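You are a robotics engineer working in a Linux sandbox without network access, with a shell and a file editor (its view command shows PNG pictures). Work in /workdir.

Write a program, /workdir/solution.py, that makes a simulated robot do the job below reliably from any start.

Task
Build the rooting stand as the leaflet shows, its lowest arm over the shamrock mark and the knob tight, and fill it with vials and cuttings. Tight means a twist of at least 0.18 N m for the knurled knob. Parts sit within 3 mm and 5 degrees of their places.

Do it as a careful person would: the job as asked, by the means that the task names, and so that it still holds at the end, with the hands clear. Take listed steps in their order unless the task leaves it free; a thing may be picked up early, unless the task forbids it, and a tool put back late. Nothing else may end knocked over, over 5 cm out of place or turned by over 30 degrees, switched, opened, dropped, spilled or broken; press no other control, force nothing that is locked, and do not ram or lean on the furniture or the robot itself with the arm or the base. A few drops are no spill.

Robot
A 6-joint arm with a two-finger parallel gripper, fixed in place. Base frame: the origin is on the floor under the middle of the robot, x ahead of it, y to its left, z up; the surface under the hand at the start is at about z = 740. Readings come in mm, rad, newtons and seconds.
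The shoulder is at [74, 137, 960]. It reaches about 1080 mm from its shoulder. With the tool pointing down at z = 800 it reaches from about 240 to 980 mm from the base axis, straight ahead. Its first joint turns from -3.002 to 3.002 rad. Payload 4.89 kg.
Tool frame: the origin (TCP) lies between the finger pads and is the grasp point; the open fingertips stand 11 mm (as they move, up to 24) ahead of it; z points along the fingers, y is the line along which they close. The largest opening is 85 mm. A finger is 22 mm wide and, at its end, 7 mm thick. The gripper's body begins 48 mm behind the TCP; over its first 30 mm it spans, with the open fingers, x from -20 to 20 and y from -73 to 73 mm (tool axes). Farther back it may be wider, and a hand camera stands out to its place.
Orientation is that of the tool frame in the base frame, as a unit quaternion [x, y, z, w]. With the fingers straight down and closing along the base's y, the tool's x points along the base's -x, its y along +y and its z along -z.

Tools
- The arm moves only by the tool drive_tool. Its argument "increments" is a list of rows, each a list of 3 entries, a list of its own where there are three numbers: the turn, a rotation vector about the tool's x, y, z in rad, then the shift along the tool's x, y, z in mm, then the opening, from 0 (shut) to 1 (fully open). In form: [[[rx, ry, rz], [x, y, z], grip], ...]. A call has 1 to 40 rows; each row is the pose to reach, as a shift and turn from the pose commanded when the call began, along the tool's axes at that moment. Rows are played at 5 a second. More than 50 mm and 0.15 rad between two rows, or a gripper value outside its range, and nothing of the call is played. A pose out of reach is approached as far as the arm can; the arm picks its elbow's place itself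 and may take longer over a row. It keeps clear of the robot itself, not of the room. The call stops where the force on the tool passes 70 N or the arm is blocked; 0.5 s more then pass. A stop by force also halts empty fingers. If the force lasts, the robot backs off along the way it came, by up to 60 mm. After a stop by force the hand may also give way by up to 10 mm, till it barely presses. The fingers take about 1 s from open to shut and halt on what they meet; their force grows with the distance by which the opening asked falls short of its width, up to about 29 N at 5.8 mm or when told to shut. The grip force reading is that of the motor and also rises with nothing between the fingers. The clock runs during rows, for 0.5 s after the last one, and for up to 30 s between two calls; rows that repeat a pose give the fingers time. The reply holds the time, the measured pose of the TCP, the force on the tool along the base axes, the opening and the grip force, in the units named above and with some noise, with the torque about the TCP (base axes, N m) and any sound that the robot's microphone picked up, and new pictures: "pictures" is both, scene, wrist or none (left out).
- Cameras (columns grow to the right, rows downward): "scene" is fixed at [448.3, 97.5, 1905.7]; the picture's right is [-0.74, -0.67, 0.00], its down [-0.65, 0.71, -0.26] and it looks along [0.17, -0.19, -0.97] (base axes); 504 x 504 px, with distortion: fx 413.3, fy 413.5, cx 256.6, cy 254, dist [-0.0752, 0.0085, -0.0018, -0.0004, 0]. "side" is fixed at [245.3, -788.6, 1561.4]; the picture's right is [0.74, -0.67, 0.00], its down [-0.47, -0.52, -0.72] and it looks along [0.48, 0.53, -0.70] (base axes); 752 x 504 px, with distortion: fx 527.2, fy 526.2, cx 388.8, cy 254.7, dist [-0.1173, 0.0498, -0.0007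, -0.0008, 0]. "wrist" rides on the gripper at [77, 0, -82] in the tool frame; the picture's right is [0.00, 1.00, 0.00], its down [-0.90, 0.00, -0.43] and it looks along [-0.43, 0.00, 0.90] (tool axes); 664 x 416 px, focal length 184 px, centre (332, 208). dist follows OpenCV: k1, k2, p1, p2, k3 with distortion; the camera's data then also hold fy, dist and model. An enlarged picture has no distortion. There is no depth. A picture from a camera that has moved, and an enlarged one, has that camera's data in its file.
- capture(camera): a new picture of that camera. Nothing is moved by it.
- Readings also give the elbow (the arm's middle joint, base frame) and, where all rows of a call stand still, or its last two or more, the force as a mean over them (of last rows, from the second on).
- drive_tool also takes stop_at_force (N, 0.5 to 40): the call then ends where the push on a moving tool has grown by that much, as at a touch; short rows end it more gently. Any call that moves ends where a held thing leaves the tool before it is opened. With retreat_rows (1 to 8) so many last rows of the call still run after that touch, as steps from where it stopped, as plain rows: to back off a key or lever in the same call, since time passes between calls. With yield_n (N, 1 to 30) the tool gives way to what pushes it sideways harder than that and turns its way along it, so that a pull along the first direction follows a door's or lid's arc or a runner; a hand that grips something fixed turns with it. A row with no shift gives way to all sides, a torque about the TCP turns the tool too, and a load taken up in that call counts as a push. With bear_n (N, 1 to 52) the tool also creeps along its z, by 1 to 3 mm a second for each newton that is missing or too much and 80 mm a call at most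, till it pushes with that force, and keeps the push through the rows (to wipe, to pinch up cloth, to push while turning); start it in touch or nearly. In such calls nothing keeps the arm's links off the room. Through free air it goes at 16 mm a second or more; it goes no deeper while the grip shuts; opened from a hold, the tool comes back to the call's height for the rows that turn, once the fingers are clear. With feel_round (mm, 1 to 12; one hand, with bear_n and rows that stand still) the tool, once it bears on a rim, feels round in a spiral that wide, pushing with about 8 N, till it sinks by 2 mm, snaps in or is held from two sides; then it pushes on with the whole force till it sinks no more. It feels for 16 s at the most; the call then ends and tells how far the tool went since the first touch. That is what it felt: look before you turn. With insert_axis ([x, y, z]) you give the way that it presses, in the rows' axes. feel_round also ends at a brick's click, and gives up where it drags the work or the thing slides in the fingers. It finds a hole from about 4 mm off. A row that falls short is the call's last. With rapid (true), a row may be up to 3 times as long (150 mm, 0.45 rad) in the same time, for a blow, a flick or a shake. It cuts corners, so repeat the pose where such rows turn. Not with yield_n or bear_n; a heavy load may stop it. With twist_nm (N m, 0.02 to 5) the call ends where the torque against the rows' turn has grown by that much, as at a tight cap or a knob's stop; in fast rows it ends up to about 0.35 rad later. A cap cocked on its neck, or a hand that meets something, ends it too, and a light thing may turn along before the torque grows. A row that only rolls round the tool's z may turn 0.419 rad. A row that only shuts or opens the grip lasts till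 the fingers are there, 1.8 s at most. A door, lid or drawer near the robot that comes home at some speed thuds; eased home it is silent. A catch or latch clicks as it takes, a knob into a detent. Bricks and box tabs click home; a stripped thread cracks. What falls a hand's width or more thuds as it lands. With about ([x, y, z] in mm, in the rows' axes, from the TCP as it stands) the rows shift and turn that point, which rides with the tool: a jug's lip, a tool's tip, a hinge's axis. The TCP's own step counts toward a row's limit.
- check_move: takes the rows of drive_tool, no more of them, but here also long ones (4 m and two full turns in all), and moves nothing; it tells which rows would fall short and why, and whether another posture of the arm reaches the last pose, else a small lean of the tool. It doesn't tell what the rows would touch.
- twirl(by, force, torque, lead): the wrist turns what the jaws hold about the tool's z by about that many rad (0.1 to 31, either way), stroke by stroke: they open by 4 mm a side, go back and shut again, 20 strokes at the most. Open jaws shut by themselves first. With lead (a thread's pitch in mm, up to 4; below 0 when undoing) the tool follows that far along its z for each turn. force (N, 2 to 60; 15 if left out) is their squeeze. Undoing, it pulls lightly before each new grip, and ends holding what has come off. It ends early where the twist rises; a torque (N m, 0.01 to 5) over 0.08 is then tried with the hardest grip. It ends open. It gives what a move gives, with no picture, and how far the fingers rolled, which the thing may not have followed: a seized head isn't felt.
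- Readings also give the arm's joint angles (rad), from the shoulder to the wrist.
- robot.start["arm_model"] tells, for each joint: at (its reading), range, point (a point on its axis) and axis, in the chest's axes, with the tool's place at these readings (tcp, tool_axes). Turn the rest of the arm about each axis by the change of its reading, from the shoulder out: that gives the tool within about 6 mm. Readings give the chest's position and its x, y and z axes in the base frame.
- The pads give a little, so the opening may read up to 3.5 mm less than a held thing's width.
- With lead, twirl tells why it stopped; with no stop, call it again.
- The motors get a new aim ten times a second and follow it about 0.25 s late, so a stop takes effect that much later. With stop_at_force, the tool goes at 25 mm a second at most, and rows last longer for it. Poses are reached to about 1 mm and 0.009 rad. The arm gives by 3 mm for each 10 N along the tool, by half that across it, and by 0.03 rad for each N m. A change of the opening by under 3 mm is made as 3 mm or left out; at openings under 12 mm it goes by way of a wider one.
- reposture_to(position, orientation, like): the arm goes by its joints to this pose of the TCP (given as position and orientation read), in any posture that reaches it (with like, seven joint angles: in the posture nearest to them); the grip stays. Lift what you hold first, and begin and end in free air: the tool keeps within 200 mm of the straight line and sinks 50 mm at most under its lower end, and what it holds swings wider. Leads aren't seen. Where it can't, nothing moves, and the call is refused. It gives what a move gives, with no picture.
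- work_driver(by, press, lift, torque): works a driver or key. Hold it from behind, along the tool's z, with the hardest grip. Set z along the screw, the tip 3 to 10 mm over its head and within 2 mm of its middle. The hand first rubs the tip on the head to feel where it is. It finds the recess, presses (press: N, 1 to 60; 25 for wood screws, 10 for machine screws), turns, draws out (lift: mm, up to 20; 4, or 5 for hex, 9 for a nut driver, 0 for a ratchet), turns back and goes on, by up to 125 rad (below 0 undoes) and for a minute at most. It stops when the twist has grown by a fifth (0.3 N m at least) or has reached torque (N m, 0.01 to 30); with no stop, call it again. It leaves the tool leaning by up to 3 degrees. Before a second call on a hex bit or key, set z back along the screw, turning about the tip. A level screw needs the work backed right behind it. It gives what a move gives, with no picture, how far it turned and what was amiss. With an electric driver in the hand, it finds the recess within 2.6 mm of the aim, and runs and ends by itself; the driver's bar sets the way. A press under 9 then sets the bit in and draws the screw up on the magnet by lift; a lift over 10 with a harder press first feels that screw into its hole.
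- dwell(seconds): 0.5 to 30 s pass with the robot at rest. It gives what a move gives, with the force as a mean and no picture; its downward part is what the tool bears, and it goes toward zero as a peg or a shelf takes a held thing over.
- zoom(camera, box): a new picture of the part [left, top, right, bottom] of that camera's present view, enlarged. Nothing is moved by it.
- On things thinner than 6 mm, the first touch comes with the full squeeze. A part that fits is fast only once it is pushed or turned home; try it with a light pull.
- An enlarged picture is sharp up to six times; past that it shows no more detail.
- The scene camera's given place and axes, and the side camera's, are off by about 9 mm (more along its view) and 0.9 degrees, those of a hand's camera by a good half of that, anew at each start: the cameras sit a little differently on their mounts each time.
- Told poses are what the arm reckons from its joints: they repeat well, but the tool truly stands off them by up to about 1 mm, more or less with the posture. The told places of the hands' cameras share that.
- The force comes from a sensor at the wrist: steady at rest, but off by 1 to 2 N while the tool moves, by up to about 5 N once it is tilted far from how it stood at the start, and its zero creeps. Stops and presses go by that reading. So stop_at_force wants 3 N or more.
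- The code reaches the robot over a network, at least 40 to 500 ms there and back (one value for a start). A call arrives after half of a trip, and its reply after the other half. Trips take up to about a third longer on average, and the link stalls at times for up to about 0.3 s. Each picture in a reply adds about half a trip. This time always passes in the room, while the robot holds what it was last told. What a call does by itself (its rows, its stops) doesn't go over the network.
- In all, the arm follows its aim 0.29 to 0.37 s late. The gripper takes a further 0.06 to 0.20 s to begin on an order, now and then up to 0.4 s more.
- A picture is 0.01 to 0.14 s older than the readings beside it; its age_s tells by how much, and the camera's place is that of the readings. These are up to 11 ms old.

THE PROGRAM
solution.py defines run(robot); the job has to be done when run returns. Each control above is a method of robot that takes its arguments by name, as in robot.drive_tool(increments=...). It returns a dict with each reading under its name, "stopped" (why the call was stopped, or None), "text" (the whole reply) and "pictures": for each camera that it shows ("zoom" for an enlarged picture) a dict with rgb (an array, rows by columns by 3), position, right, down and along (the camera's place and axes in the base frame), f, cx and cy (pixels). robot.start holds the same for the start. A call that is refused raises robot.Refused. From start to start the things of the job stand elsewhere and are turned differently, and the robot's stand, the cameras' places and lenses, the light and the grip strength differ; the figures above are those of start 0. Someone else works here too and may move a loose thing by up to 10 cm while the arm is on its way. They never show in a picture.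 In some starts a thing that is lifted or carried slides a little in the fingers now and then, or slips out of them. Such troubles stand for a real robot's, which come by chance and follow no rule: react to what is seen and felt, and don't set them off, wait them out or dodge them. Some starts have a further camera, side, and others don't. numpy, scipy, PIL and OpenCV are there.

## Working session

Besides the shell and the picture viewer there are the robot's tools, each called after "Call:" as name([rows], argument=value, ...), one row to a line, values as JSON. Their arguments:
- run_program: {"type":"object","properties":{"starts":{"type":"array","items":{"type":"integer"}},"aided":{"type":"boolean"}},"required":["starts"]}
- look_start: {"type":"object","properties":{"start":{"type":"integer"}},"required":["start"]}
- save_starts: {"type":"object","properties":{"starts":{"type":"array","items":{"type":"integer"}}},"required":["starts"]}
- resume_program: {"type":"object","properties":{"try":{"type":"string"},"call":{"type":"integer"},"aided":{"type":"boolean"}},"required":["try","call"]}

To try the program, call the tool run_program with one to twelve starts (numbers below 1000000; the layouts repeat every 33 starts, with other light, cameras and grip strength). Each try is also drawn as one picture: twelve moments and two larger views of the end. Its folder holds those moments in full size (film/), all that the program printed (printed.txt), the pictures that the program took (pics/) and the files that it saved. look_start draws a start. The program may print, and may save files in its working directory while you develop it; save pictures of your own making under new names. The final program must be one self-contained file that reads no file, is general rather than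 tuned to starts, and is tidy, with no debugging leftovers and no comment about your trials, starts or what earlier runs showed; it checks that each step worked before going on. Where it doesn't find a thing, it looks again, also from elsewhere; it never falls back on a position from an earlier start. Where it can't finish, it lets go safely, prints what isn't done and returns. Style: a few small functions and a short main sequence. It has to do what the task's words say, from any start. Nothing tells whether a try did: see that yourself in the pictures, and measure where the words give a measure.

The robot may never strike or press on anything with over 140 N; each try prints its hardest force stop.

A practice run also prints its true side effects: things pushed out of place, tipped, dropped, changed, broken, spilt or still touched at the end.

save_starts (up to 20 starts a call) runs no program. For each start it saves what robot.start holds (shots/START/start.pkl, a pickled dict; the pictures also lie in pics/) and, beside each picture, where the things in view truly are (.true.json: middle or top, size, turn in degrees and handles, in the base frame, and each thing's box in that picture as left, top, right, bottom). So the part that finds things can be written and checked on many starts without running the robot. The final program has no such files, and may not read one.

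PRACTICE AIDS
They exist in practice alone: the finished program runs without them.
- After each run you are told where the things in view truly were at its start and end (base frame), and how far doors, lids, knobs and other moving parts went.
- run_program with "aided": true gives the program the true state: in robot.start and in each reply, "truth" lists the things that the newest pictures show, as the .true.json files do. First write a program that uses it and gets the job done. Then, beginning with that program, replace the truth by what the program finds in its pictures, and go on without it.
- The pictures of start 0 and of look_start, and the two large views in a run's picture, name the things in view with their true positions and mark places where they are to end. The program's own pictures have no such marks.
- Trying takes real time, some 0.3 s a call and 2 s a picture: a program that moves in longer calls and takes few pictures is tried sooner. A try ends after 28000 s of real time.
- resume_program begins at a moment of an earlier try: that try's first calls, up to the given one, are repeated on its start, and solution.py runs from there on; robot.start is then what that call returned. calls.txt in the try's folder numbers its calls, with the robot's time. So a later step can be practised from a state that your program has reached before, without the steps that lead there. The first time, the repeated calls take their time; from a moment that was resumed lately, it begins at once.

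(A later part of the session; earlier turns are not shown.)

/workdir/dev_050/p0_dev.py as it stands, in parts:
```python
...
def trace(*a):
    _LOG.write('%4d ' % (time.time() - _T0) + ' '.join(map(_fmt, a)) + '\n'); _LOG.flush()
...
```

Call:
resume_program(try="053_start106", call=544)

```text
start 106: the program ran to its end; ended at 1251 s after 0 calls; force stops 0; side effects: rs cutting3 broken; rs cutting1 is still touched; picture: runs/056_start106/film.png
truly, at the start (base frame, mm): marble foot middle [310.0, 432.0, 838.0], turned -74.0 degrees; foot collar middle [473.0, 651.0, 746.0], turned 151.0 degrees; long sleeve middle [73.0, 591.0, 760.0], turned 179.0 degrees; oak arm middle [40.0, 729.0, 746.0], turned 137.0 degrees; spacer ring middle [528.0, 612.0, 748.0], turned -177.0 degrees; oak arm middle [213.0, 684.0, 746.0], turned -8.0 degrees; spacer ring middle [333.0, 882.0, 748.0], turned 75.0 degrees; oak arm middle [371.0, 786.0, 746.0], turned -61.0 degrees; spacer ring middle [327.0, 650.0, 748.0], turned -101.0 degrees; oak arm middle [189.0, 926.0, 746.0], turned -92.0 degrees; top washer middle [385.0, 570.0, 744.0], turned -106.0 degrees; blue vial middle [481.0, 487.0, 776.0], turned -49.0 degrees; spider plantlet middle [890.0, 257.0, 753.0], turned -126.0 degrees; blue vial middle [473.0, 210.0, 776.0], turned -106.0 degrees; purple cutting middle [484.0, 408.0, 757.0], turned 160.0 degrees; blue vial middle [548.0, 501.0, 776.0], turned 149.0 degrees
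truly, at the end (base frame, mm): marble foot middle [310.0, 432.0, 838.0], turned -75.0 degrees; foot collar middle [310.0, 432.0, 772.0], turned 136.0 degrees; long sleeve middle [310.0, 432.0, 798.0], turned -171.0 degrees; oak arm middle [321.0, 396.0, 852.0], turned -74.0 degrees; oak arm middle [274.0, 422.0, 824.0], turned -165.0 degrees; oak arm middle [346.0, 443.0, 880.0], turned 15.0 degrees; oak arm middle [300.0, 469.0, 908.0], turned 105.0 degrees; top washer middle [310.0, 432.0, 918.0], turned -104.0 degrees; blue vial middle [383.0, 453.0, 862.0], turned -76.0 degrees; spider plantlet middle [380.0, 451.0, 914.0], turned 61.0 degrees; blue vial middle [239.0, 413.0, 806.0], turned 15.0 degrees; purple cutting middle [293.0, 503.0, 1023.0], turned 80.0 degrees; blue vial middle [330.0, 360.0, 834.0], turned 147.0 degrees; spider plantlet middle [238.0, 415.0, 858.0], turned -40.0 degrees; blue vial middle [291.0, 505.0, 890.0], turned -90.0 degrees; purple cutting middle [333.0, 361.0, 886.0], turned 11.0 degrees
```

```bash
cd /workdir && sed -n 575,668p runs/053_start106/trace.txt | cut -c1-230
```

```text
1671 STEP 16 purple 0
1672 choice purple [850.0, 402.0, 756.0] cost 1.01 grip 0.86 place 0.13 tilt -72 at [14.0, 0.0, 20.0]
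1675   play 25 [729.60 363.90 878.40] miss [-0.73, 0.57, 1.72] [0.19, 0.03, 0.14] F [0.5, -0.8, 0.9] T [0.10 0.08 0.02] w 40.00 0.00 t 1046.50  
1676 view 127
1676 homing 0.88 True [-0.05, 0.41, -0.57] []
1677   play 9 [847.60 395.40 814.40] miss [-0.43, -0.12, -0.61] [0.07, -0.12, -0.02] F [0.2, -0.4, 0.6] T [0.05 0.06 0.01] w 40.00 0.10 t 1049.50  
1678 view 128
1678 homing 0.87 True [-0.27, 0.42, 0.02] []
1678   play 3 [847.00 396.20 799.60] miss [-0.64, -0.37, -0.3] [-0.27, -0.27, -0.06] F [0.0, -0.6, 0.4] T [0.07 0.02 0.00] w 40.00 0.00 t 1051.20  
1679   play 8 5 [850.80 402.20 769.60] miss [0.43, 0.82, 0.49] [-0.04, 0.18, 0.06] F [0.1, -1.1, 0.9] T [0.14 0.02 0.02] w 40.00 0.10 t 1053.70  
1680   play 3 [850.80 402.10 769.60] miss [-0.09, 0.04, -0.02] [-0.0, 0.0, 0.0] F [0.3, -1.2, 0.9] T [0.16 0.07 0.02] w 32.10 0.00 t 1055.30  
1681   play 3 [850.80 402.10 769.60] miss [0.0, 0.0, 0.0] [-0.0, 0.0, 0.0] F [0.2, -1.1, 1.1] T [0.13 0.05 0.01] w 28.00 0.00 t 1056.80  
1682   play 3 [850.80 402.50 769.20] miss [0.29, -0.14, 0.46] [0.01, -0.01, -0.09] F [0.2, -0.5, 0.7] T [0.07 0.04 0.02] w 24.80 0.00 t 1058.80 stopped in row 3: the held thing left the tool; the commanded pose is now the measured
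1688 pinch 24.70 24.80 False
1689   play 3 [850.80 402.60 769.20] miss [-0.0, 0.0, 0.0] [0.0, 0.0, 0.0] F [0.0, -0.6, 0.5] T [0.07 0.02 0.02] w 39.60 0.10 t 1067.50  
1690   play 3 [850.80 402.60 769.20] miss [-0.0, 0.0, 0.0] [0.0, 0.0, 0.0] F [0.2, -0.6, 0.6] T [0.08 0.04 0.01] w 39.60 0.10 t 1069.00  
1691   play 3 [850.80 402.60 769.30] miss [0.02, 0.0, -0.1] [0.0, 0.0, 0.0] F [0.1, -0.6, 0.7] T [0.06 0.04 0.02] w 31.60 0.10 t 1070.80  
1691   play 3 [850.80 402.60 769.30] miss [0.0, 0.0, -0.0] [0.0, 0.0, 0.0] F [0.3, -0.5, 0.3] T [0.06 0.05 0.02] w 27.60 0.10 t 1072.30  
1692   play 3 [850.80 402.60 769.30] miss [0.0, 0.0, -0.0] [0.0, 0.0, 0.0] F [0.2, -0.5, 0.8] T [0.06 0.04 0.01] w 24.80 0.50 t 1073.70  
1698 pinch 24.20 24.80 False
1699   play 3 [850.80 402.50 769.30] miss [0.0, 0.0, 0.0] [0.0, 0.0, 0.0] F [0.4, -0.4, 0.7] T [0.04 0.07 0.02] w 40.00 0.10 t 1082.60  
1699   play 3 [850.80 402.50 769.30] miss [0.0, 0.0, 0.0] [0.0, 0.0, 0.0] F [0.2, -0.6, 0.6] T [0.07 0.04 0.02] w 40.00 0.00 t 1084.10  
1700   play 3 [850.80 402.50 769.30] miss [0.0, 0.0, 0.0] [0.0, 0.0, 0.0] F [0.4, -0.7, 0.3] T [0.08 0.07 0.03] w 30.80 0.10 t 1085.70  
1701   play 3 [850.80 402.50 769.30] miss [0.0, 0.0, 0.0] [0.0, 0.0, 0.0] F [0.2, -0.8, 0.7] T [0.10 0.05 0.02] w 26.70 0.00 t 1087.10  
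1702   play 3 [850.80 402.60 768.90] miss [0.01, -0.04, 0.41] [-0.09, -0.06, -0.01] F [-0.2, -0.2, 0.3] T [0.03 -0.03 0.00] w 23.90 0.00 t 1088.80 stopped in row 3: the held thing left the tool; the commanded pose is now the measu
1708 pinch 23.70 23.90 False
1709   play 3 [850.70 402.60 769.10] miss [0.0, 0.0, 0.0] [0.0, 0.0, -0.0] F [0.2, -0.4, 0.5] T [0.05 0.03 0.01] w 40.00 0.10 t 1097.50  
1710   play 3 [850.70 402.50 769.10] miss [-0.09, 0.04, -0.02] [0.0, 0.0, -0.0] F [0.0, -0.5, 0.1] T [0.06 0.00 0.01] w 40.00 0.00 t 1099.00  
1711   play 3 [850.70 402.50 769.10] miss [0.0, 0.0, 0.0] [0.0, 0.0, -0.0] F [0.1, -0.5, 0.4] T [0.07 0.03 0.02] w 30.00 0.10 t 1100.80  
1711   play 3 [850.70 402.50 769.10] miss [0.0, 0.0, 0.0] [0.0, 0.0, -0.0] F [-0.3, -0.4, 0.8] T [0.03 -0.03 -0.01] w 27.20 0.10 t 1102.20  
1713   play 3 [850.70 402.60 769.20] miss [0.11, -0.03, -0.08] [0.0, 0.0, -0.0] F [0.1, -0.5, 0.6] T [0.10 0.01 0.00] w 23.70 1.40 t 1104.30  
1720 pinch 23.20 23.70 True
1723   play 9 12 [850.70 402.40 813.90] miss [-0.15, 0.03, 0.28] [-0.0, -0.0, -0.0] F [0.3, -0.6, -0.4] T [0.09 0.05 -0.01] w 23.70 0.40 t 1113.90  
1723 view 129
1723 load 0.79 0.79 [-1.06, 0.43, 0.25] [-0.16, -0.61, 0.47]
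1728   play 22 [550.00 348.90 974.10] miss [-0.04, -0.19, 0.21] [0.03, 0.03, -0.21] F [1.7, 0.2, -2.2] T [0.16 0.24 0.10] w 23.70 0.70 t 1119.70  
1731   play 15 [337.50 348.50 1018.10] miss [-0.89, -0.72, 0.29] [0.11, 0.04, 0.14] F [1.7, 0.2, -2.5] T [0.28 0.14 0.16] w 23.70 0.70 t 1123.60  
1732 view 130
1734   play 5 [385.20 352.10 947.60] miss [0.26, 0.39, 0.47] [0.11, 0.04, 0.14] F [0.9, -0.3, -1.9] T [0.22 0.06 0.02] w 23.70 0.80 t 1125.80  
1735 view 131
1737   play 7 [306.50 309.90 947.00] miss [0.12, -0.31, -0.06] [-0.07, -0.28, -0.08] F [2.0, -0.6, -2.2] T [0.28 0.15 0.15] w 23.70 1.40 t 1128.40  
1738 view 132
1739 stand 0.74 [0.57, -0.99, 0.11] -0.12
1739 host 0.69 [-0.16, -0.27, -0.06] [0.04, 0.06, -0.03]
1740 load 0.79 0.79 [-0.41, 0.11, 0.76] [-0.05, -0.59, 0.13]
1742   play 5 [335.60 348.00 943.40] miss [-0.36, 0.42, 0.32] [-0.19, -0.08, -0.0] F [1.3, -0.6, -2.6] T [0.32 0.14 0.05] w 23.70 0.70 t 1131.50  
1746   play 25 3.50 [337.30 347.20 890.20] miss [0.06, -0.71, -1.12] [-0.06, -0.09, 0.02] F [1.2, -0.6, -2.0] T [0.25 0.09 0.05] w 23.70 0.70 t 1137.30  
1746 slid [1.13, -0.62, 2.02] [-0.1, 0.0, 0.6]
1751   play 3 [337.20 347.10 890.20] miss [0.01, 0.14, -0.04] [0.5, 0.06, 0.15] F [1.2, -0.4, -2.1] T [0.27 0.11 0.06] w 46.30 0.10 t 1139.20  
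1751   play 3 [337.20 347.10 890.20] miss [0.0, 0.0, 0.0] [-0.0, 0.0, 0.0] F [1.2, -0.7, -2.1] T [0.28 0.11 0.04] w 46.30 0.00 t 1140.60  
1752   play 7 [356.20 309.70 904.60] miss [0.19, 0.07, 0.65] [-0.0, 0.0, 0.0] F [0.7, -0.3, -3.0] T [0.38 0.15 -0.01] w 46.30 0.10 t 1142.80  
1753 view 133
1753 seated purple 1 0.82 [-0.16, 0.51, 0.45] [0.25, -0.34, 0.11]
1753 STEP 17 spider 0
1753 choice spider [890.0, 255.0, 756.0] cost 1.05 grip 0.88 place 0.16 tilt 81 at [-14.0, 0.0, 17.0]
1755   play 15 [859.00 336.60 902.70] miss [-2.04, -2.24, -1.67] [-0.04, 0.4, -0.48] F [-0.1, -0.3, 0.4] T [0.02 -0.02 0.00] w 40.50 0.00 t 1147.50  
1756 view 134
1756 homing 0.91 True [0.29, 0.14, -1.43] []
1757   play 6 [888.20 255.90 814.40] miss [0.08, 0.19, -0.58] [-0.11, 0.03, 0.11] F [-0.1, 0.6, 0.3] T [-0.10 0.02 0.00] w 40.50 0.20 t 1149.80  
1757 view 135
1758 homing 0.91 True [0.35, 0.15, -0.33] []
1758   play 3 [886.90 255.70 800.00] miss [-0.19, 0.07, -0.13] [-0.05, -0.19, 0.06] F [-0.2, 0.4, 0.4] T [-0.07 -0.02 0.00] w 40.50 0.10 t 1151.60  
1760   play 8 5 [887.70 255.90 769.30] miss [0.34, 0.38, 0.58] [0.16, 0.11, 0.05] F [-0.4, -0.1, 0.8] T [-0.01 -0.05 0.01] w 40.50 0.20 t 1154.00  
1760   play 3 [887.90 255.90 769.40] miss [0.17, -0.11, -0.1] [0.11, -0.03, 0.0] F [-0.5, 0.0, 0.5] T [0.00 -0.05 0.01] w 32.30 0.00 t 1155.60  
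1761   play 3 [887.90 255.90 769.40] miss [0.0, -0.0, 0.0] [-0.0, -0.0, 0.0] F [-0.8, 0.0, 0.6] T [-0.02 -0.10 0.01] w 28.40 0.10 t 1157.10  
1762   play 3 [887.90 255.90 769.40] miss [0.0, -0.0, 0.0] [-0.0, -0.0, 0.0] F [-0.4, 0.1, 0.5] T [-0.02 -0.03 0.01] w 25.60 0.60 t 1158.50  
1769 pinch 24.70 25.60 False
1770   play 3 [887.90 255.90 769.40] miss [0.0, -0.0, 0.0] [-0.0, -0.0, 0.0] F [-0.5, -0.2, 0.5] T [0.02 -0.05 0.01] w 40.50 0.00 t 1167.30  
1771   play 3 [887.90 255.90 769.40] miss [0.0, -0.0, 0.0] [-0.0, -0.0, 0.0] F [-0.3, 0.1, 0.4] T [-0.02 -0.04 0.00] w 40.50 0.10 t 1168.70  
1772   play 3 [887.90 255.90 769.40] miss [0.0, -0.0, 0.0] [-0.0, -0.0, 0.0] F [-0.4, -0.1, 0.7] T [0.00 -0.04 0.01] w 31.20 0.00 t 1170.30  
1772   play 3 [887.90 255.90 769.40] miss [0.0, -0.0, 0.0] [-0.0, -0.0, 0.0] F [-0.5, -0.2, 0.7] T [0.02 -0.05 0.01] w 27.20 0.10 t 1171.80  
1774   play 3 [887.90 255.90 769.60] miss [0.0, -0.01, -0.2] [-0.0, -0.0, 0.0] F [0.0, -0.2, 0.5] T [0.02 0.02 0.01] w 24.80 2.00 t 1173.40 stopped in row 3: the held thing left the tool; the commanded pose is now the measured one
1779 pinch 24.20 24.40 True
1782   play 10 12 [887.80 255.90 814.50] miss [-0.09, 0.06, 0.1] [-0.0, -0.0, 0.0] F [0.1, 0.0, -0.5] T [-0.01 0.02 -0.03] w 24.40 0.90 t 1183.20  
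1783 view 136
1783 load 0.90 0.90 [0.23, -0.13, 0.07] [0.03, -0.44, 0.21]
1787   play 23 [427.50 444.60 990.50] miss [-0.07, -0.39, 0.45] [-0.02, -0.34, 0.08] F [1.3, 2.7, -2.3] T [-0.19 0.26 0.28] w 24.40 1.20 t 1189.00  
1789   play 4 [396.50 454.50 1015.90] miss [-0.13, 0.43, -0.54] [0.4, -0.05, -0.05] F [0.7, 2.6, -2.8] T [-0.15 0.30 0.27] w 24.40 1.30 t 1190.60  
1789 view 137
1792   play 5 [417.80 409.90 970.50] miss [0.01, -0.44, 0.84] [-0.32, 0.27, 0.07] F [0.5, 3.2, -2.6] T [-0.16 0.28 0.37] w 24.40 0.80 t 1192.80  
1792 view 138
1795   play 8 [412.50 500.10 971.00] miss [0.13, -0.08, 0.33] [-0.25, 0.11, -0.01] F [0.4, 2.7, -2.3] T [-0.15 0.22 0.30] w 24.40 1.20 t 1195.60  
1795 view 139
1796 stand 0.61 [-1.12, 1.07, -0.05] -0.26
1796 host 0.00 [0.0, -0.0, 0.0] [0.0, -0.0, -0.0]
1796 load 0.81 0.81 [0.09, -0.04, -0.05] [0.01, -0.29, 0.08]
1799   play 5 [397.20 452.70 969.20] miss [-0.38, -0.21, 0.35] [0.26, -0.02, -0.07] F [0.2, 3.2, -2.9] T [-0.17 0.32 0.37] w 24.40 1.00 t 1198.40  
1807   play 24 3.50 [398.10 452.90 916.90] miss [0.48, -0.06, -0.69] [0.26, -0.02, -0.07] F [0.0, 2.8, -2.9] T [-0.16 0.33 0.30] w 24.40 0.60 t 1204.10  
1807 slid [0.62, -0.03, 2.27] [-0.2, -0.4, 0.0]
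1815   play 3 [398.10 452.90 916.90] miss [0.0, 0.0, 0.0] [-0.4, 0.0, 0.11] F [0.5, 1.9, -2.5] T [-0.14 0.27 0.21] w 47.20 0.10 t 1205.90  
1815   play 3 [398.10 452.80 916.80] miss [-0.1, -0.1, 0.02] [0.0, -0.0, 0.0] F [0.4, 2.3, -2.5] T [-0.14 0.27 0.24] w 47.20 0.10 t 1207.40  
1817   play 7 [442.20 455.50 923.10] miss [-0.01, 0.21, 0.37] [0.0, -0.0, 0.0] F [0.3, 2.7, -2.7] T [-0.16 0.31 0.29] w 47.20 0.10 t 1209.60  
1817 view 140
1817 seated spider 1 0.64 [0.49, -0.06, -1.19] [-0.31, -0.29, -0.04]
```

```bash
cd /workdir && cat dev/main_pinch.py; grep -n "pinch" -B5 -A1 runs/051_start117/trace.txt | cut -c1-200
```

```text
def run(robot):
    global _BENCH
    bench = _BENCH = Bench(Hand(robot)); hand = bench.hand
    explore(bench)
    out = open("pinch.txt", "w")
    def rows(openings, dx=0.0):
        r = robot.drive_tool(increments=[[[0, 0, 0], [dx, 0, 0], o / OPEN] for o in openings]); hand.note(r)
        return "%.1f/%.1f%s@%.1f" % (r["width"], r["finger_force"], "A" if r["stopped"] else "", r["clock"] - t0[0])
    def peek():
        r = robot.check_move(increments=[[[0, 0, 0], [0, 0, 0], 0.3]])
        return "%.1f/%.1f@%.1f" % (r["width"], r["finger_force"], r["clock"] - t0[0]) if "width" in r else "-"
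    def dw():
        r = robot.dwell(seconds=0.5)
        return "%.1f/%.1f" % (r["width"], r["finger_force"])
    t0 = [0]
    for thing in [t for t in bench.loose if t.kind in CUTTINGS][:3]:
        try:
            hold = HOLDS[thing.kind]
            thing, frame, grip = choose_pick(bench, [thing], hold, None)
            if thing is None: continue
            thing.pose, hand.opening = frame, hold.opening
            home_in(bench, thing, grip, hold)
            tool = thing.pose @ grip
            hand.move(backed(tool, 30)); hand.feel(tool, 4, 5)
            print("CUT", thing.kind, thing.middle.round(), file=out)
            for k in range(36):
                v = k % 6; o = 24.7
                pre = {4: 27.9, 5: 31.0}.get(v, 28.2)
                rows([36] * 2); rows([pre] * 2); t0[0] = robot.dwell(seconds=0.5)["clock"]
                first = [lambda: rows([o] * 3), lambda: rows([o]), lambda: rows([o], 0.3 * (-1) ** (k // 6)), lambda: rows(np.linspace(pre, o, 9)[1:]), lambda: rows([o] * 8), lambda: rows([o] * 3)][v]()
                print(v, first, peek(), peek(), peek(), "|", dw(), dw(), "|", rows([o] * 3), dw(), file=out, flush=True)
            hand.set_fingers(40); hand.move(backed(hand.pose), step=10)
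        except Setback as e:
            print(e)
572-1933   play 3 [528.10 239.40 799.50] miss [0.0, -0.31, 0.21] [0.05, 0.1, 0.13] F [-0.9, -0.2, 0.5] T [0.05 -0.17 0.01] w 40.30 0.10 t 1071.50  
573-1934   play 8 5 [523.70 236.10 770.80] miss [-0.21, -0.14, -0.57] [0.05, 0.1, 0.13] F [-1.0, -0.5, 1.1] T [0.07 -0.21 0.02] w 40.30 0.10 t 1074.00  
574-1935   play 3 [523.70 236.10 770.80] miss [0.0, 0.0, 0.0] [0.0, 0.0, 0.0] F [-1.0, -0.4, 0.8] T [0.05 -0.20 0.01] w 31.20 0.00 t 1075.60  
575-1936   play 3 [523.70 236.10 770.80] miss [0.0, 0.0, 0.0] [0.0, 0.0, 0.0] F [-0.8, -0.6, 0.9] T [0.08 -0.16 0.00] w 28.50 0.00 t 1077.10  
576-1937   play 3 [523.70 236.10 770.80] miss [0.0, 0.0, 0.0] [0.0, 0.0, 0.0] F [-1.2, -0.6, 0.8] T [0.07 -0.21 0.00] w 24.70 1.40 t 1078.50  
577:1945 pinch 24.70 24.70 True
578-1949   play 9 12 [523.00 236.00 815.40] miss [0.52, 0.35, 0.51] [0.0, 0.0, -0.0] F [-0.7, -0.2, 0.4] T [0.02 -0.15 0.00] w 24.70 1.20 t 1088.40  
--
606-1990   play 3 [500.50 395.10 798.40] miss [0.1, 0.03, -0.17] [-0.12, -0.18, -0.05] F [0.2, 0.4, 0.2] T [-0.08 -0.01 -0.02] w 40.30 0.10 t 1123.30  
607-1992   play 8 5 [510.40 394.20 769.90] miss [-0.3, 0.3, 0.01] [-0.21, 0.29, -0.06] F [0.3, 0.3, 0.3] T [-0.08 0.04 -0.03] w 40.30 0.00 t 1125.80  
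608-1993   play 3 [511.50 394.90 769.90] miss [0.95, -0.81, 0.36] [0.0, 0.0, -0.0] F [0.7, 0.9, 0.1] T [-0.15 0.07 -0.06] w 31.50 0.10 t 1127.40  
609-1994   play 3 [511.50 394.90 769.90] miss [-0.0, 0.0, -0.0] [0.0, 0.0, -0.0] F [0.5, 0.7, -0.1] T [-0.13 0.03 -0.05] w 28.90 0.10 t 1128.90  
610-1995   play 3 [511.50 394.90 770.10] miss [0.07, -0.0, -0.19] [-0.11, 0.01, -0.02] F [0.7, 0.2, 0.7] T [-0.07 0.08 -0.03] w 25.10 1.30 t 1130.30  
611:2004 pinch 24.70 25.10 True
612-2007   play 9 12 [511.00 394.70 815.30] miss [-0.38, 0.25, -0.35] [0.11, -0.12, 0.02] F [-0.2, 0.2, -0.3] T [-0.06 -0.08 -0.05] w 25.10 1.20 t 1140.20  
--
642-2068   play 3 [689.80 119.60 801.40] miss [0.31, -0.01, -0.23] [-0.29, -0.26, 0.49] F [-0.3, 0.3, 0.5] T [-0.06 -0.09 -0.02] w 39.90 0.20 t 1182.70  
643-2070   play 8 5 [692.70 120.90 771.30] miss [-0.36, -0.66, 0.03] [-0.08, 0.12, 0.04] F [-0.4, 0.3, 0.6] T [-0.05 -0.08 -0.01] w 39.90 0.10 t 1185.20  
644-2070   play 3 [692.70 120.90 771.30] miss [-0.0, -0.0, 0.0] [0.02, 0.12, -0.58] F [-0.7, 0.0, 0.6] T [-0.02 -0.11 -0.01] w 31.90 0.20 t 1186.80  
645-2071   play 3 [692.70 120.90 771.30] miss [0.0, 0.0, 0.0] [-0.0, 0.0, 0.0] F [-0.3, 0.0, 0.4] T [-0.02 -0.06 -0.02] w 28.10 0.10 t 1188.20  
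646-2073   play 3 [693.00 120.40 771.60] miss [0.18, 0.57, -0.27] [-0.0, 0.0, 0.0] F [-0.1, 0.2, 1.0] T [-0.04 -0.01 -0.02] w 21.30 21.80 t 1189.70  
647:2080 pinch 24.70 24.70 False
648-2081   play 3 [692.90 120.50 771.60] miss [-0.1, -0.03, -0.01] [-0.0, 0.0, 0.0] F [-0.3, 0.3, 0.8] T [-0.07 -0.04 -0.01] w 40.70 0.10 t 1198.80  
649-2082   play 3 [693.00 120.50 771.60] miss [0.1, 0.03, 0.01] [-0.0, 0.0, 0.0] F [-0.4, 0.1, 0.5] T [-0.03 -0.07 -0.01] w 40.70 0.20 t 1200.20  
650-2083   play 3 [693.00 120.50 771.60] miss [0.0, 0.0, 0.0] [-0.0, 0.0, 0.0] F [-0.3, 0.6, 1.0] T [-0.10 -0.04 -0.03] w 31.50 0.00 t 1201.80  
651-2084   play 3 [692.90 120.50 771.60] miss [-0.1, -0.03, -0.01] [-0.0, 0.0, 0.0] F [-0.2, 0.3, 0.5] T [-0.05 -0.03 -0.02] w 27.70 0.00 t 1203.30  
652-2085   play 3 [693.00 120.50 771.60] miss [0.1, 0.03, 0.01] [-0.0, 0.0, 0.0] F [-0.1, 0.2, 0.6] T [-0.05 -0.02 -0.01] w 24.70 0.20 t 1204.70  
653:2090 pinch 24.20 24.70 False
654-2091   play 3 [693.00 120.50 771.60] miss [0.1, 0.03, 0.01] [-0.0, 0.0, 0.0] F [-0.1, -0.1, 0.8] T [0.00 -0.02 -0.01] w 39.50 0.00 t 1213.80  
655-2092   play 3 [692.90 120.50 771.60] miss [-0.1, -0.03, -0.01] [-0.0, 0.0, 0.0] F [-0.1, 0.3, 0.5] T [-0.07 -0.02 -0.02] w 39.50 0.10 t 1215.20  
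656-2093   play 3 [692.90 120.50 771.60] miss [0.0, 0.0, -0.0] [-0.0, 0.0, 0.0] F [-0.3, 0.1, 0.6] T [-0.03 -0.05 -0.01] w 30.80 0.00 t 1217.10  
657-2095   play 3 [692.90 120.50 771.60] miss [0.0, 0.0, -0.0] [-0.0, 0.0, 0.0] F [-0.1, 0.0, 0.5] T [-0.02 -0.02 0.00] w 27.70 0.00 t 1218.50  
658-2096   play 3 [693.00 120.50 771.60] miss [0.1, 0.03, 0.01] [-0.0, 0.0, 0.0] F [-0.3, 0.3, 0.9] T [-0.06 -0.06 -0.02] w 23.90 0.80 t 1220.00  
659:2104 pinch 23.70 23.90 True
660-2108   play 10 12 [692.70 120.60 815.90] miss [-0.35, -0.19, 0.66] [-0.0, 0.0, 0.0] F [-0.1, 0.0, 0.0] T [-0.03 -0.07 -0.02] w 23.90 0.60 t 1230.20  
--
689-2155   play 3 [681.80 516.10 798.30] miss [0.36, 0.18, 1.06] [0.11, 0.0, -0.17] F [-0.5, 0.1, 0.4] T [-0.03 -0.08 -0.01] w 39.90 0.00 t 1269.90  
690-2157   play 8 5 [684.30 521.60 772.10] miss [0.16, -0.68, -2.06] [0.14, 0.11, -0.18] F [-2.0, -1.0, 3.5] T [-0.02 -0.19 -0.04] w 39.50 0.10 t 1272.30  
691-2158   play 3 [684.20 521.60 770.40] miss [-0.01, 0.38, 1.66] [-0.4, -0.1, 0.13] F [-0.7, 0.2, 0.2] T [-0.02 -0.11 -0.03] w 31.50 0.10 t 1274.20  
692-2159   play 3 [684.20 521.60 770.40] miss [-0.0, 0.0, 0.0] [0.0, 0.0, -0.0] F [-0.5, 0.0, 0.3] T [0.00 -0.10 -0.02] w 27.70 0.00 t 1275.60  
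693-2160   play 3 [684.20 521.60 770.50] miss [-0.0, -0.02, -0.1] [0.0, -0.01, -0.11] F [-0.6, 0.2, 0.3] T [-0.02 -0.10 -0.02] w 25.10 0.40 t 1277.10  
694:2169 pinch 24.70 25.10 True
695-2171   play 9 12 [683.90 521.40 815.50] miss [-0.12, 0.34, -0.06] [0.11, -0.05, -0.11] F [-0.4, 0.2, -0.5] T [-0.01 -0.08 -0.03] w 25.10 0.40 t 1286.90  
```

```bash
cd /workdir && cat > dev/t53.py <<'E'
import re,glob,numpy as np
rows=[]
for f in sorted(glob.glob('runs/0[4-5]*_start*/trace.txt')):
    L=[l for l in open(f) if ' view ' not in l]
    for i,l in enumerate(L):
        m=re.match(r'\s*\d+ pinch ([\d.]+) ([\d.]+) (.*)',l)
        if m and all('play' in x for x in L[i-3:i]):
            P=[re.search(r' w ([\d.]+) ([\d.]+) t ([\d.]+)(.*)',x) for x in L[i-3:i]]
            w=[float(p[1]) for p in P]; t=[float(p[3]) for p in P]
            rows.append((f[5:-10],float(m[1]),w[0],w[1],w[2],float(P[2][2]),float(m[2]),round(t[1]-t[0],1),round(t[2]-t[1],1),'left' in P[2][4],m[3][:5]))
print(len(rows))
for r in rows:
    if r[9] or r[5]>2.2 or abs(r[4]-r[6])>0.3 or r[8]>r[7]+0.35: print(r)
E
python3 dev/t53.py; ls runs | grep 052; head -45 runs/052_start*/pinch.txt | head -60
```

```text
192
('050_start35', 24.7, 32.0, 27.9, 24.8, 0.1, 24.8, 1.6, 1.9, True, '[0.20')
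('050_start35', 24.7, 32.0, 27.9, 24.8, 0.2, 24.5, 1.5, 1.8, True, '[0.70')
('050_start36', 24.7, 31.9, 27.9, 25.3, 0.3, 25.3, 1.3, 1.7, True, '[0.30')
('050_start36', 24.7, 31.9, 27.9, 25.3, 0.0, 25.3, 1.3, 1.8, True, '[0.00')
('050_start36', 24.7, 31.2, 28.4, 25.3, 1.4, 24.9, 1.4, 1.3, False, '[1.10')
('050_start4', 24.7, 32.4, 28.4, 24.8, 0.9, 24.8, 1.4, 1.8, True, '[0.30')
('050_start52', 24.7, 32.1, 28.1, 25.1, 0.1, 25.1, 1.3, 1.6, True, '[0.00')
('050_start67', 24.7, 31.9, 28.1, 25.1, 1.8, 25.1, 1.7, 2.1, True, '[0.60')
('050_start67', 24.7, 31.9, 28.1, 25.5, 1.5, 25.1, 1.7, 2.0, True, '[0.40')
('050_start67', 24.7, 32.3, 28.1, 25.5, 1.6, 25.1, 1.7, 2.3, True, '[0.50')
('050_start67', 24.7, 31.9, 28.1, 25.1, 1.3, 25.1, 1.7, 2.3, True, '[1.00')
('050_start70', 24.7, 31.6, 28.4, 25.2, 1.2, 24.9, 1.3, 1.3, False, '[1.20')
('050_start72', 24.7, 31.6, 28.4, 25.2, 0.4, 24.8, 1.3, 1.4, False, '[1.00')
('050_start72', 24.7, 32.0, 28.1, 24.0, 2.9, 23.6, 1.4, 1.3, False, '[1.40')
('050_start72', 24.7, 32.0, 28.1, 25.2, 1.3, 25.2, 1.4, 1.6, True, '[0.60')
('050_start74', 24.7, 31.9, 28.1, 25.7, 1.5, 25.2, 1.5, 1.9, True, '[0.70')
('050_start75', 24.7, 31.6, 28.9, 25.1, 0.8, 24.8, 1.8, 1.3, False, '[0.30')
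('050_start75', 24.7, 32.1, 28.1, 28.1, 0.4, 25.1, 1.2, 1.6, True, '[2.00')
('050_start75', 24.7, 31.6, 28.9, 25.1, 0.7, 24.8, 1.3, 1.3, False, '[0.30')
('050_start80', 24.7, 31.9, 28.0, 28.8, 1.0, 25.5, 1.4, 1.8, True, '[0.50')
('050_start80', 24.7, 31.1, 28.3, 25.2, 0.3, 25.5, 1.4, 1.8, True, '[0.80')
('050_start85', 24.7, 32.3, 28.1, 24.7, 0.0, 25.1, 1.5, 2.0, True, '[0.30')
('050_start85', 24.7, 31.2, 28.5, 25.1, 1.7, 24.7, 1.7, 1.5, False, '[1.30')
('051_start100', 24.7, 31.7, 28.5, 25.3, 1.2, 25.0, 1.4, 1.3, False, 'True')
('051_start100', 24.7, 32.0, 28.2, 25.6, 0.5, 25.3, 1.4, 1.3, False, 'True')
('051_start100', 24.7, 32.0, 28.2, 33.6, 1.3, 25.6, 1.3, 1.8, True, 'True')
('051_start100', 24.7, 31.4, 28.5, 25.3, 1.1, 25.0, 1.4, 1.3, False, 'True')
('051_start100', 24.7, 31.4, 28.5, 25.3, 1.2, 25.0, 1.4, 1.4, False, 'True')
('051_start101', 24.7, 32.0, 28.0, 25.6, 0.5, 25.6, 1.3, 1.8, True, 'True')
('051_start101', 24.7, 32.4, 28.4, 24.8, 0.1, 25.2, 1.4, 2.0, True, 'True')
('051_start101', 24.7, 32.0, 28.0, 25.6, 0.8, 25.6, 1.4, 1.9, True, 'True')
('051_start104', 24.7, 31.6, 28.8, 25.2, 1.1, 24.8, 1.4, 1.3, False, 'True')
('051_start105', 24.7, 32.0, 28.0, 25.6, 0.9, 25.2, 1.3, 1.3, False, 'True')
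('051_start105', 24.7, 32.0, 28.0, 25.2, 0.2, 25.2, 1.3, 1.7, True, 'True')
('051_start105', 24.7, 32.0, 28.0, 26.0, 2.4, 25.2, 1.2, 1.7, True, 'True')
('051_start108', 24.7, 32.0, 28.0, 24.8, 0.2, 25.2, 1.4, 1.8, True, 'False')
('051_start108', 24.7, 32.0, 28.0, 25.5, 1.9, 25.2, 1.4, 2.4, False, 'True')
('051_start110', 24.7, 32.0, 28.0, 25.2, 0.0, 25.6, 1.5, 2.0, True, 'False')
('051_start110', 24.2, 31.2, 27.2, 27.6, 0.9, 24.8, 1.6, 1.9, True, 'True')
('051_start114', 24.7, 32.0, 28.0, 25.2, 0.1, 25.2, 1.4, 1.9, True, 'False')
('051_start114', 24.2, 31.2, 28.4, 25.2, 1.1, 24.8, 1.3, 1.4, False, 'True')
('051_start114', 24.7, 32.0, 28.0, 25.2, 0.2, 25.6, 1.5, 1.7, True, 'True')
('051_start117', 24.7, 31.9, 28.1, 21.3, 21.8, 24.7, 1.4, 1.5, False, 'False')
('051_start74', 24.7, 31.9, 28.1, 25.2, 0.1, 25.2, 1.4, 1.8, True, 'False')
('051_start74', 24.7, 31.7, 28.3, 25.2, 1.3, 24.7, 1.4, 1.5, False, 'True')
('051_start80', 24.7, 31.6, 28.3, 25.2, 0.9, 24.9, 1.4, 1.4, False, 'True')
('051_start80', 24.7, 31.6, 28.8, 25.2, 0.8, 25.2, 1.4, 2.1, False, 'True')
('051_start80', 24.7, 31.1, 28.3, 25.2, 0.1, 25.5, 1.4, 1.9, True, 'True')
('051_start80', 24.7, 31.1, 28.3, 25.2, 1.3, 24.9, 1.4, 1.4, False, 'True')
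('053_start102', 24.7, 31.2, 28.5, 25.4, 0.7, 25.4, 1.4, 1.9, True, 'True')
('053_start102', 24.7, 32.0, 28.1, 26.1, 2.4, 25.4, 1.4, 2.4, True, 'True')
('053_start102', 24.7, 32.0, 28.1, 32.8, 0.9, 25.0, 1.4, 2.3, True, 'True')
('053_start103', 24.7, 32.4, 28.4, 24.8, 0.1, 25.2, 1.5, 1.9, True, 'True')
('053_start103', 24.7, 32.0, 28.1, 26.8, 1.2, 25.2, 1.4, 1.7, True, 'True')
('053_start106', 24.7, 32.1, 28.0, 24.8, 0.0, 24.8, 1.5, 2.0, True, 'False')
('053_start106', 23.7, 30.8, 26.7, 23.9, 0.0, 23.9, 1.4, 1.7, True, 'False')
('053_start106', 23.2, 30.0, 27.2, 23.7, 1.4, 23.7, 1.4, 2.1, False, 'True')
('053_start106', 24.2, 31.2, 27.2, 24.8, 2.0, 24.4, 1.5, 1.6, True, 'True')
('053_start107', 24.7, 31.6, 28.8, 25.2, 0.7, 24.8, 1.4, 1.4, False, 'True')
('053_start107', 24.7, 32.0, 28.1, 25.6, 2.7, 25.2, 1.4, 1.8, True, 'True')
('053_start109', 24.7, 31.5, 27.7, 25.5, 1.5, 25.1, 1.5, 1.8, True, 'True')
('053_start111', 24.7, 31.9, 27.9, 25.6, 1.4, 25.3, 1.5, 1.5, False, 'True')
('053_start111', 24.7, 31.9, 27.9, 25.3, 0.0, 25.6, 1.5, 2.0, True, 'True')
('053_start111', 24.7, 31.9, 27.9, 25.6, 0.8, 25.6, 1.5, 1.9, True, 'True')
('053_start112', 24.7, 31.9, 28.1, 25.2, 0.0, 25.2, 1.3, 1.8, True, 'True')
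('053_start112', 24.7, 31.7, 28.8, 25.2, 1.7, 24.7, 1.3, 1.3, False, 'True')
('053_start113', 24.7, 32.1, 27.9, 25.2, 0.1, 25.2, 1.5, 2.0, True, 'True')
('053_start113', 24.7, 31.5, 28.5, 25.2, 0.9, 24.9, 1.6, 1.5, False, 'True')
('053_start116', 24.7, 31.6, 27.9, 25.1, 0.8, 25.1, 1.4, 2.0, False, 'True')
('053_start116', 24.7, 31.9, 27.9, 25.1, 0.0, 25.1, 1.4, 1.8, True, 'False')
('053_start118', 24.7, 31.7, 28.7, 25.1, 0.6, 24.8, 1.6, 1.7, False, 'True')
('053_start118', 24.7, 32.3, 28.4, 25.1, 0.1, 25.1, 1.7, 2.0, True, 'False')
('053_start118', 24.2, 31.4, 28.4, 24.8, 0.6, 24.4, 1.6, 1.7, False, 'True')
('053_start150', 24.7, 32.1, 28.4, 24.8, 0.0, 24.8, 1.5, 1.8, True, 'False')
('053_start150', 24.2, 31.6, 27.6, 26.0, 0.6, 24.4, 1.5, 1.8, True, 'True')
('053_start150', 24.2, 31.6, 27.6, 24.8, 0.4, 24.8, 1.5, 2.2, False, 'True')
('053_start150', 24.7, 31.6, 28.4, 24.8, 0.0, 24.8, 1.6, 2.2, False, 'False')
('053_start150', 24.7, 32.1, 28.0, 28.0, 0.4, 24.8, 1.6, 1.7, True, 'True')
('053_start99', 24.7, 32.1, 28.0, 24.8, 0.0, 25.2, 1.5, 1.9, True, 'True')
('053_start99', 24.7, 32.1, 28.0, 24.8, 0.1, 25.2, 1.4, 1.9, True, 'True')
('053_start99', 24.7, 32.3, 28.4, 26.0, 3.2, 25.2, 1.5, 1.7, True, 'True')
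052_start100
052_start105
052_start117
052_start72
==> runs/052_start100/pinch.txt <==
CUT purple [511. 479. 771.]
0 25.3/0.5@1.3 - - - | 25.3/0.1 25.3/0.4 | 25.3/0.6@5.6 25.3/0.7
1 27.5/0.1@1.6 - - - | 25.3/0.9 25.3/0.5 | 25.3/0.5A@5.1 25.3/0.3
2 33.6/0.0@1.6 - - - | 25.6/1.0 25.6/1.0 | 25.6/1.2A@5.0 25.6/1.0
3 25.9/1.2A@2.8 - - - | 25.3/1.1 25.3/1.2 | 25.3/1.1@7.0 25.3/1.5
4 25.3/0.5@2.4 - - - | 25.3/0.5 25.3/0.5 | 25.3/0.6@6.4 25.3/0.5
5 27.2/0.0A@1.9 - - - | 25.0/1.8 25.0/0.8 | 25.0/0.8@6.0 25.0/1.2
0 25.3/0.9@1.4 - - - | 25.3/0.4 25.3/1.1 | 25.3/0.3@5.4 25.3/0.9
1 25.3/1.7A@1.8 - - - | 25.3/0.9 25.3/1.2 | 25.3/1.0@5.9 25.3/1.0
2 25.3/0.5@1.6 - - - | 25.3/0.7 25.3/0.3 | 25.3/1.2@5.6 25.3/0.3
3 25.6/0.7@2.4 - - - | 25.6/0.8 25.6/0.9 | 25.6/0.3@6.5 25.6/0.6
4 28.8/1.0A@1.7 - - - | 25.3/0.8 25.3/0.7 | 25.3/0.9@5.8 25.3/0.4
5 25.6/2.4A@1.9 - - - | 25.3/0.7 25.3/0.9 | 25.3/0.9@5.9 25.3/0.4
0 25.3/0.9@1.4 - - - | 25.3/1.2 25.3/0.5 | 25.3/0.8@5.4 25.3/0.5
1 25.6/0.7A@1.8 - - - | 25.3/0.6 25.3/0.0 | 25.3/1.1@5.8 25.3/0.8
2 25.3/1.6A@1.7 - - - | 25.0/0.5 25.0/0.7 | 25.0/0.6@5.8 25.0/0.9
3 25.3/0.9@3.2 - - - | 25.3/0.4 25.3/0.7 | 25.3/0.8@7.2 25.3/0.8
4 25.3/0.7A@1.7 - - - | 25.3/1.1 25.3/0.3 | 25.3/0.3@5.8 25.3/0.5
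5 25.3/0.7@1.6 - - - | 25.3/0.5 25.3/0.7 | 25.3/1.2@5.6 25.3/0.3
0 27.5/0.1A@1.7 - - - | 25.3/0.8 25.0/0.0 | 25.0/0.5@5.8 25.0/0.7
1 25.3/0.6@1.6 - - - | 25.3/0.6 25.3/0.5 | 25.3/0.7@5.7 25.3/0.7
2 27.5/0.0@1.6 - - - | 25.0/0.8 25.0/0.9 | 25.0/0.9A@4.9 25.0/0.4
3 25.3/0.6@2.4 - - - | 25.3/0.3 25.3/0.7 | 25.3/0.0@6.5 25.3/0.9
4 25.3/0.2@2.3 - - - | 25.3/0.5 25.3/0.3 | 25.3/0.5@6.4 25.3/0.4
5 25.6/0.4@1.7 - - - | 25.3/0.2 25.3/0.1 | 25.3/0.1@5.8 25.3/0.1
0 25.0/0.9@1.4 - - - | 25.0/0.2 25.0/0.6 | 25.0/0.6@5.5 25.0/0.7
1 25.3/0.6@1.5 - - - | 25.0/0.5 25.0/0.7 | 25.0/0.5@5.6 25.0/0.1
2 25.3/0.5@1.6 - - - | 25.3/0.6 25.3/0.7 | 25.3/0.0@5.7 25.3/0.9
3 25.3/0.8@2.3 - - - | 25.3/0.4 25.3/0.7 | 25.3/0.3@6.4 25.3/0.3
4 25.3/0.7@2.3 - - - | 25.3/0.4 25.3/0.7 | 25.3/0.7@6.5 25.3/0.3
5 25.0/1.1@1.6 - - - | 25.0/0.5 25.0/0.7 | 25.0/1.2@5.7 25.0/0.6
0 25.3/0.6@1.3 - - - | 25.0/0.5 25.0/1.2 | 25.0/0.8@5.4 25.0/0.5
1 25.3/0.6@1.6 - - - | 25.3/0.3 25.3/0.4 | 25.3/0.5@5.7 25.3/0.8
2 25.3/0.6@1.7 - - - | 25.3/0.2 25.3/0.7 | 25.3/0.0@5.8 25.3/0.3
3 25.6/0.5@2.4 - - - | 25.3/0.3 25.6/0.8 | 25.3/0.1@6.4 25.3/0.1
4 25.0/1.2@2.4 - - - | 25.0/1.1 25.0/0.4 | 25.0/1.4@6.5 25.0/0.4
5 25.3/0.8@1.7 - - - | 25.0/0.4 25.0/0.8 | 25.0/0.8@5.8 25.0/0.6
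CUT spider [635. 243. 755.]
0 25.3/0.7@1.4 - - - | 25.3/0.6 25.3/0.7 | 25.3/0.3@5.5 25.3/1.2
1 25.6/1.1A@1.8 - - - | 25.6/0.8 25.6/0.7 | 25.6/0.5@5.9 25.6/0.4
2 25.3/1.0@1.5 - - - | 25.0/0.8 25.0/0.5 | 25.0/0.9@5.6 25.0/1.4
3 25.3/0.6@2.4 - - - | 25.3/0.5 25.3/0.8 | 25.3/0.5@6.5 25.3/1.1
4 25.9/0.9A@1.8 - - - | 25.3/0.5 25.3/0.6 | 25.3/0.9@5.9 25.3/1.2
5 25.6/2.0A@1.8 - - - | 25.3/0.6 25.3/0.7 | 25.3/0.6@5.9 25.3/0.9
0 28.2/0.9A@1.9 - - - | 25.3/1.3 25.3/0.8 | 25.3/0.4@6.2 25.3/1.4

==> runs/052_start105/pinch.txt <==
CUT purple [759. 188. 754.]
0 24.8/0.9@1.2 - - - | 24.8/1.0 24.8/0.7 | 24.8/0.9@4.9 24.8/1.3
1 25.2/0.9@1.5 - - - | 25.2/0.7 25.2/0.8 | 25.2/0.8@5.1 25.2/0.5
2 25.6/0.5A@1.8 - - - | 25.6/0.8 25.6/0.2 | 25.6/0.7@5.4 25.6/0.4
3 25.6/0.7@2.3 - - - | 25.6/1.1 25.6/0.3 | 25.6/0.6@6.0 25.6/1.1
4 24.8/0.6@2.2 - - - | 24.8/0.5 24.8/0.6 | 24.8/0.7@5.9 24.8/1.2
5 25.2/1.3A@2.3 - - - | 25.2/0.7 25.2/0.4 | 25.2/1.6@5.9 25.2/0.8
0 24.8/0.2A@1.9 - - - | 24.8/1.4 24.8/0.7 | 24.8/0.8@5.5 24.8/1.0
1 25.2/0.7@1.4 - - - | 25.2/0.7 25.2/0.7 | 25.2/0.8@5.1 25.2/0.2
2 25.6/0.2@1.5 - - - | 25.6/0.9 25.6/0.2 | 25.6/0.7@5.3 25.6/0.7
3 25.6/0.5@2.2 - - - | 25.6/0.7 25.6/1.1 | 25.6/0.8@5.9 25.6/0.7
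4 24.8/0.6@2.3 - - - | 24.8/0.7 24.8/0.5 | 24.8/0.6@6.0 24.8/0.4
```

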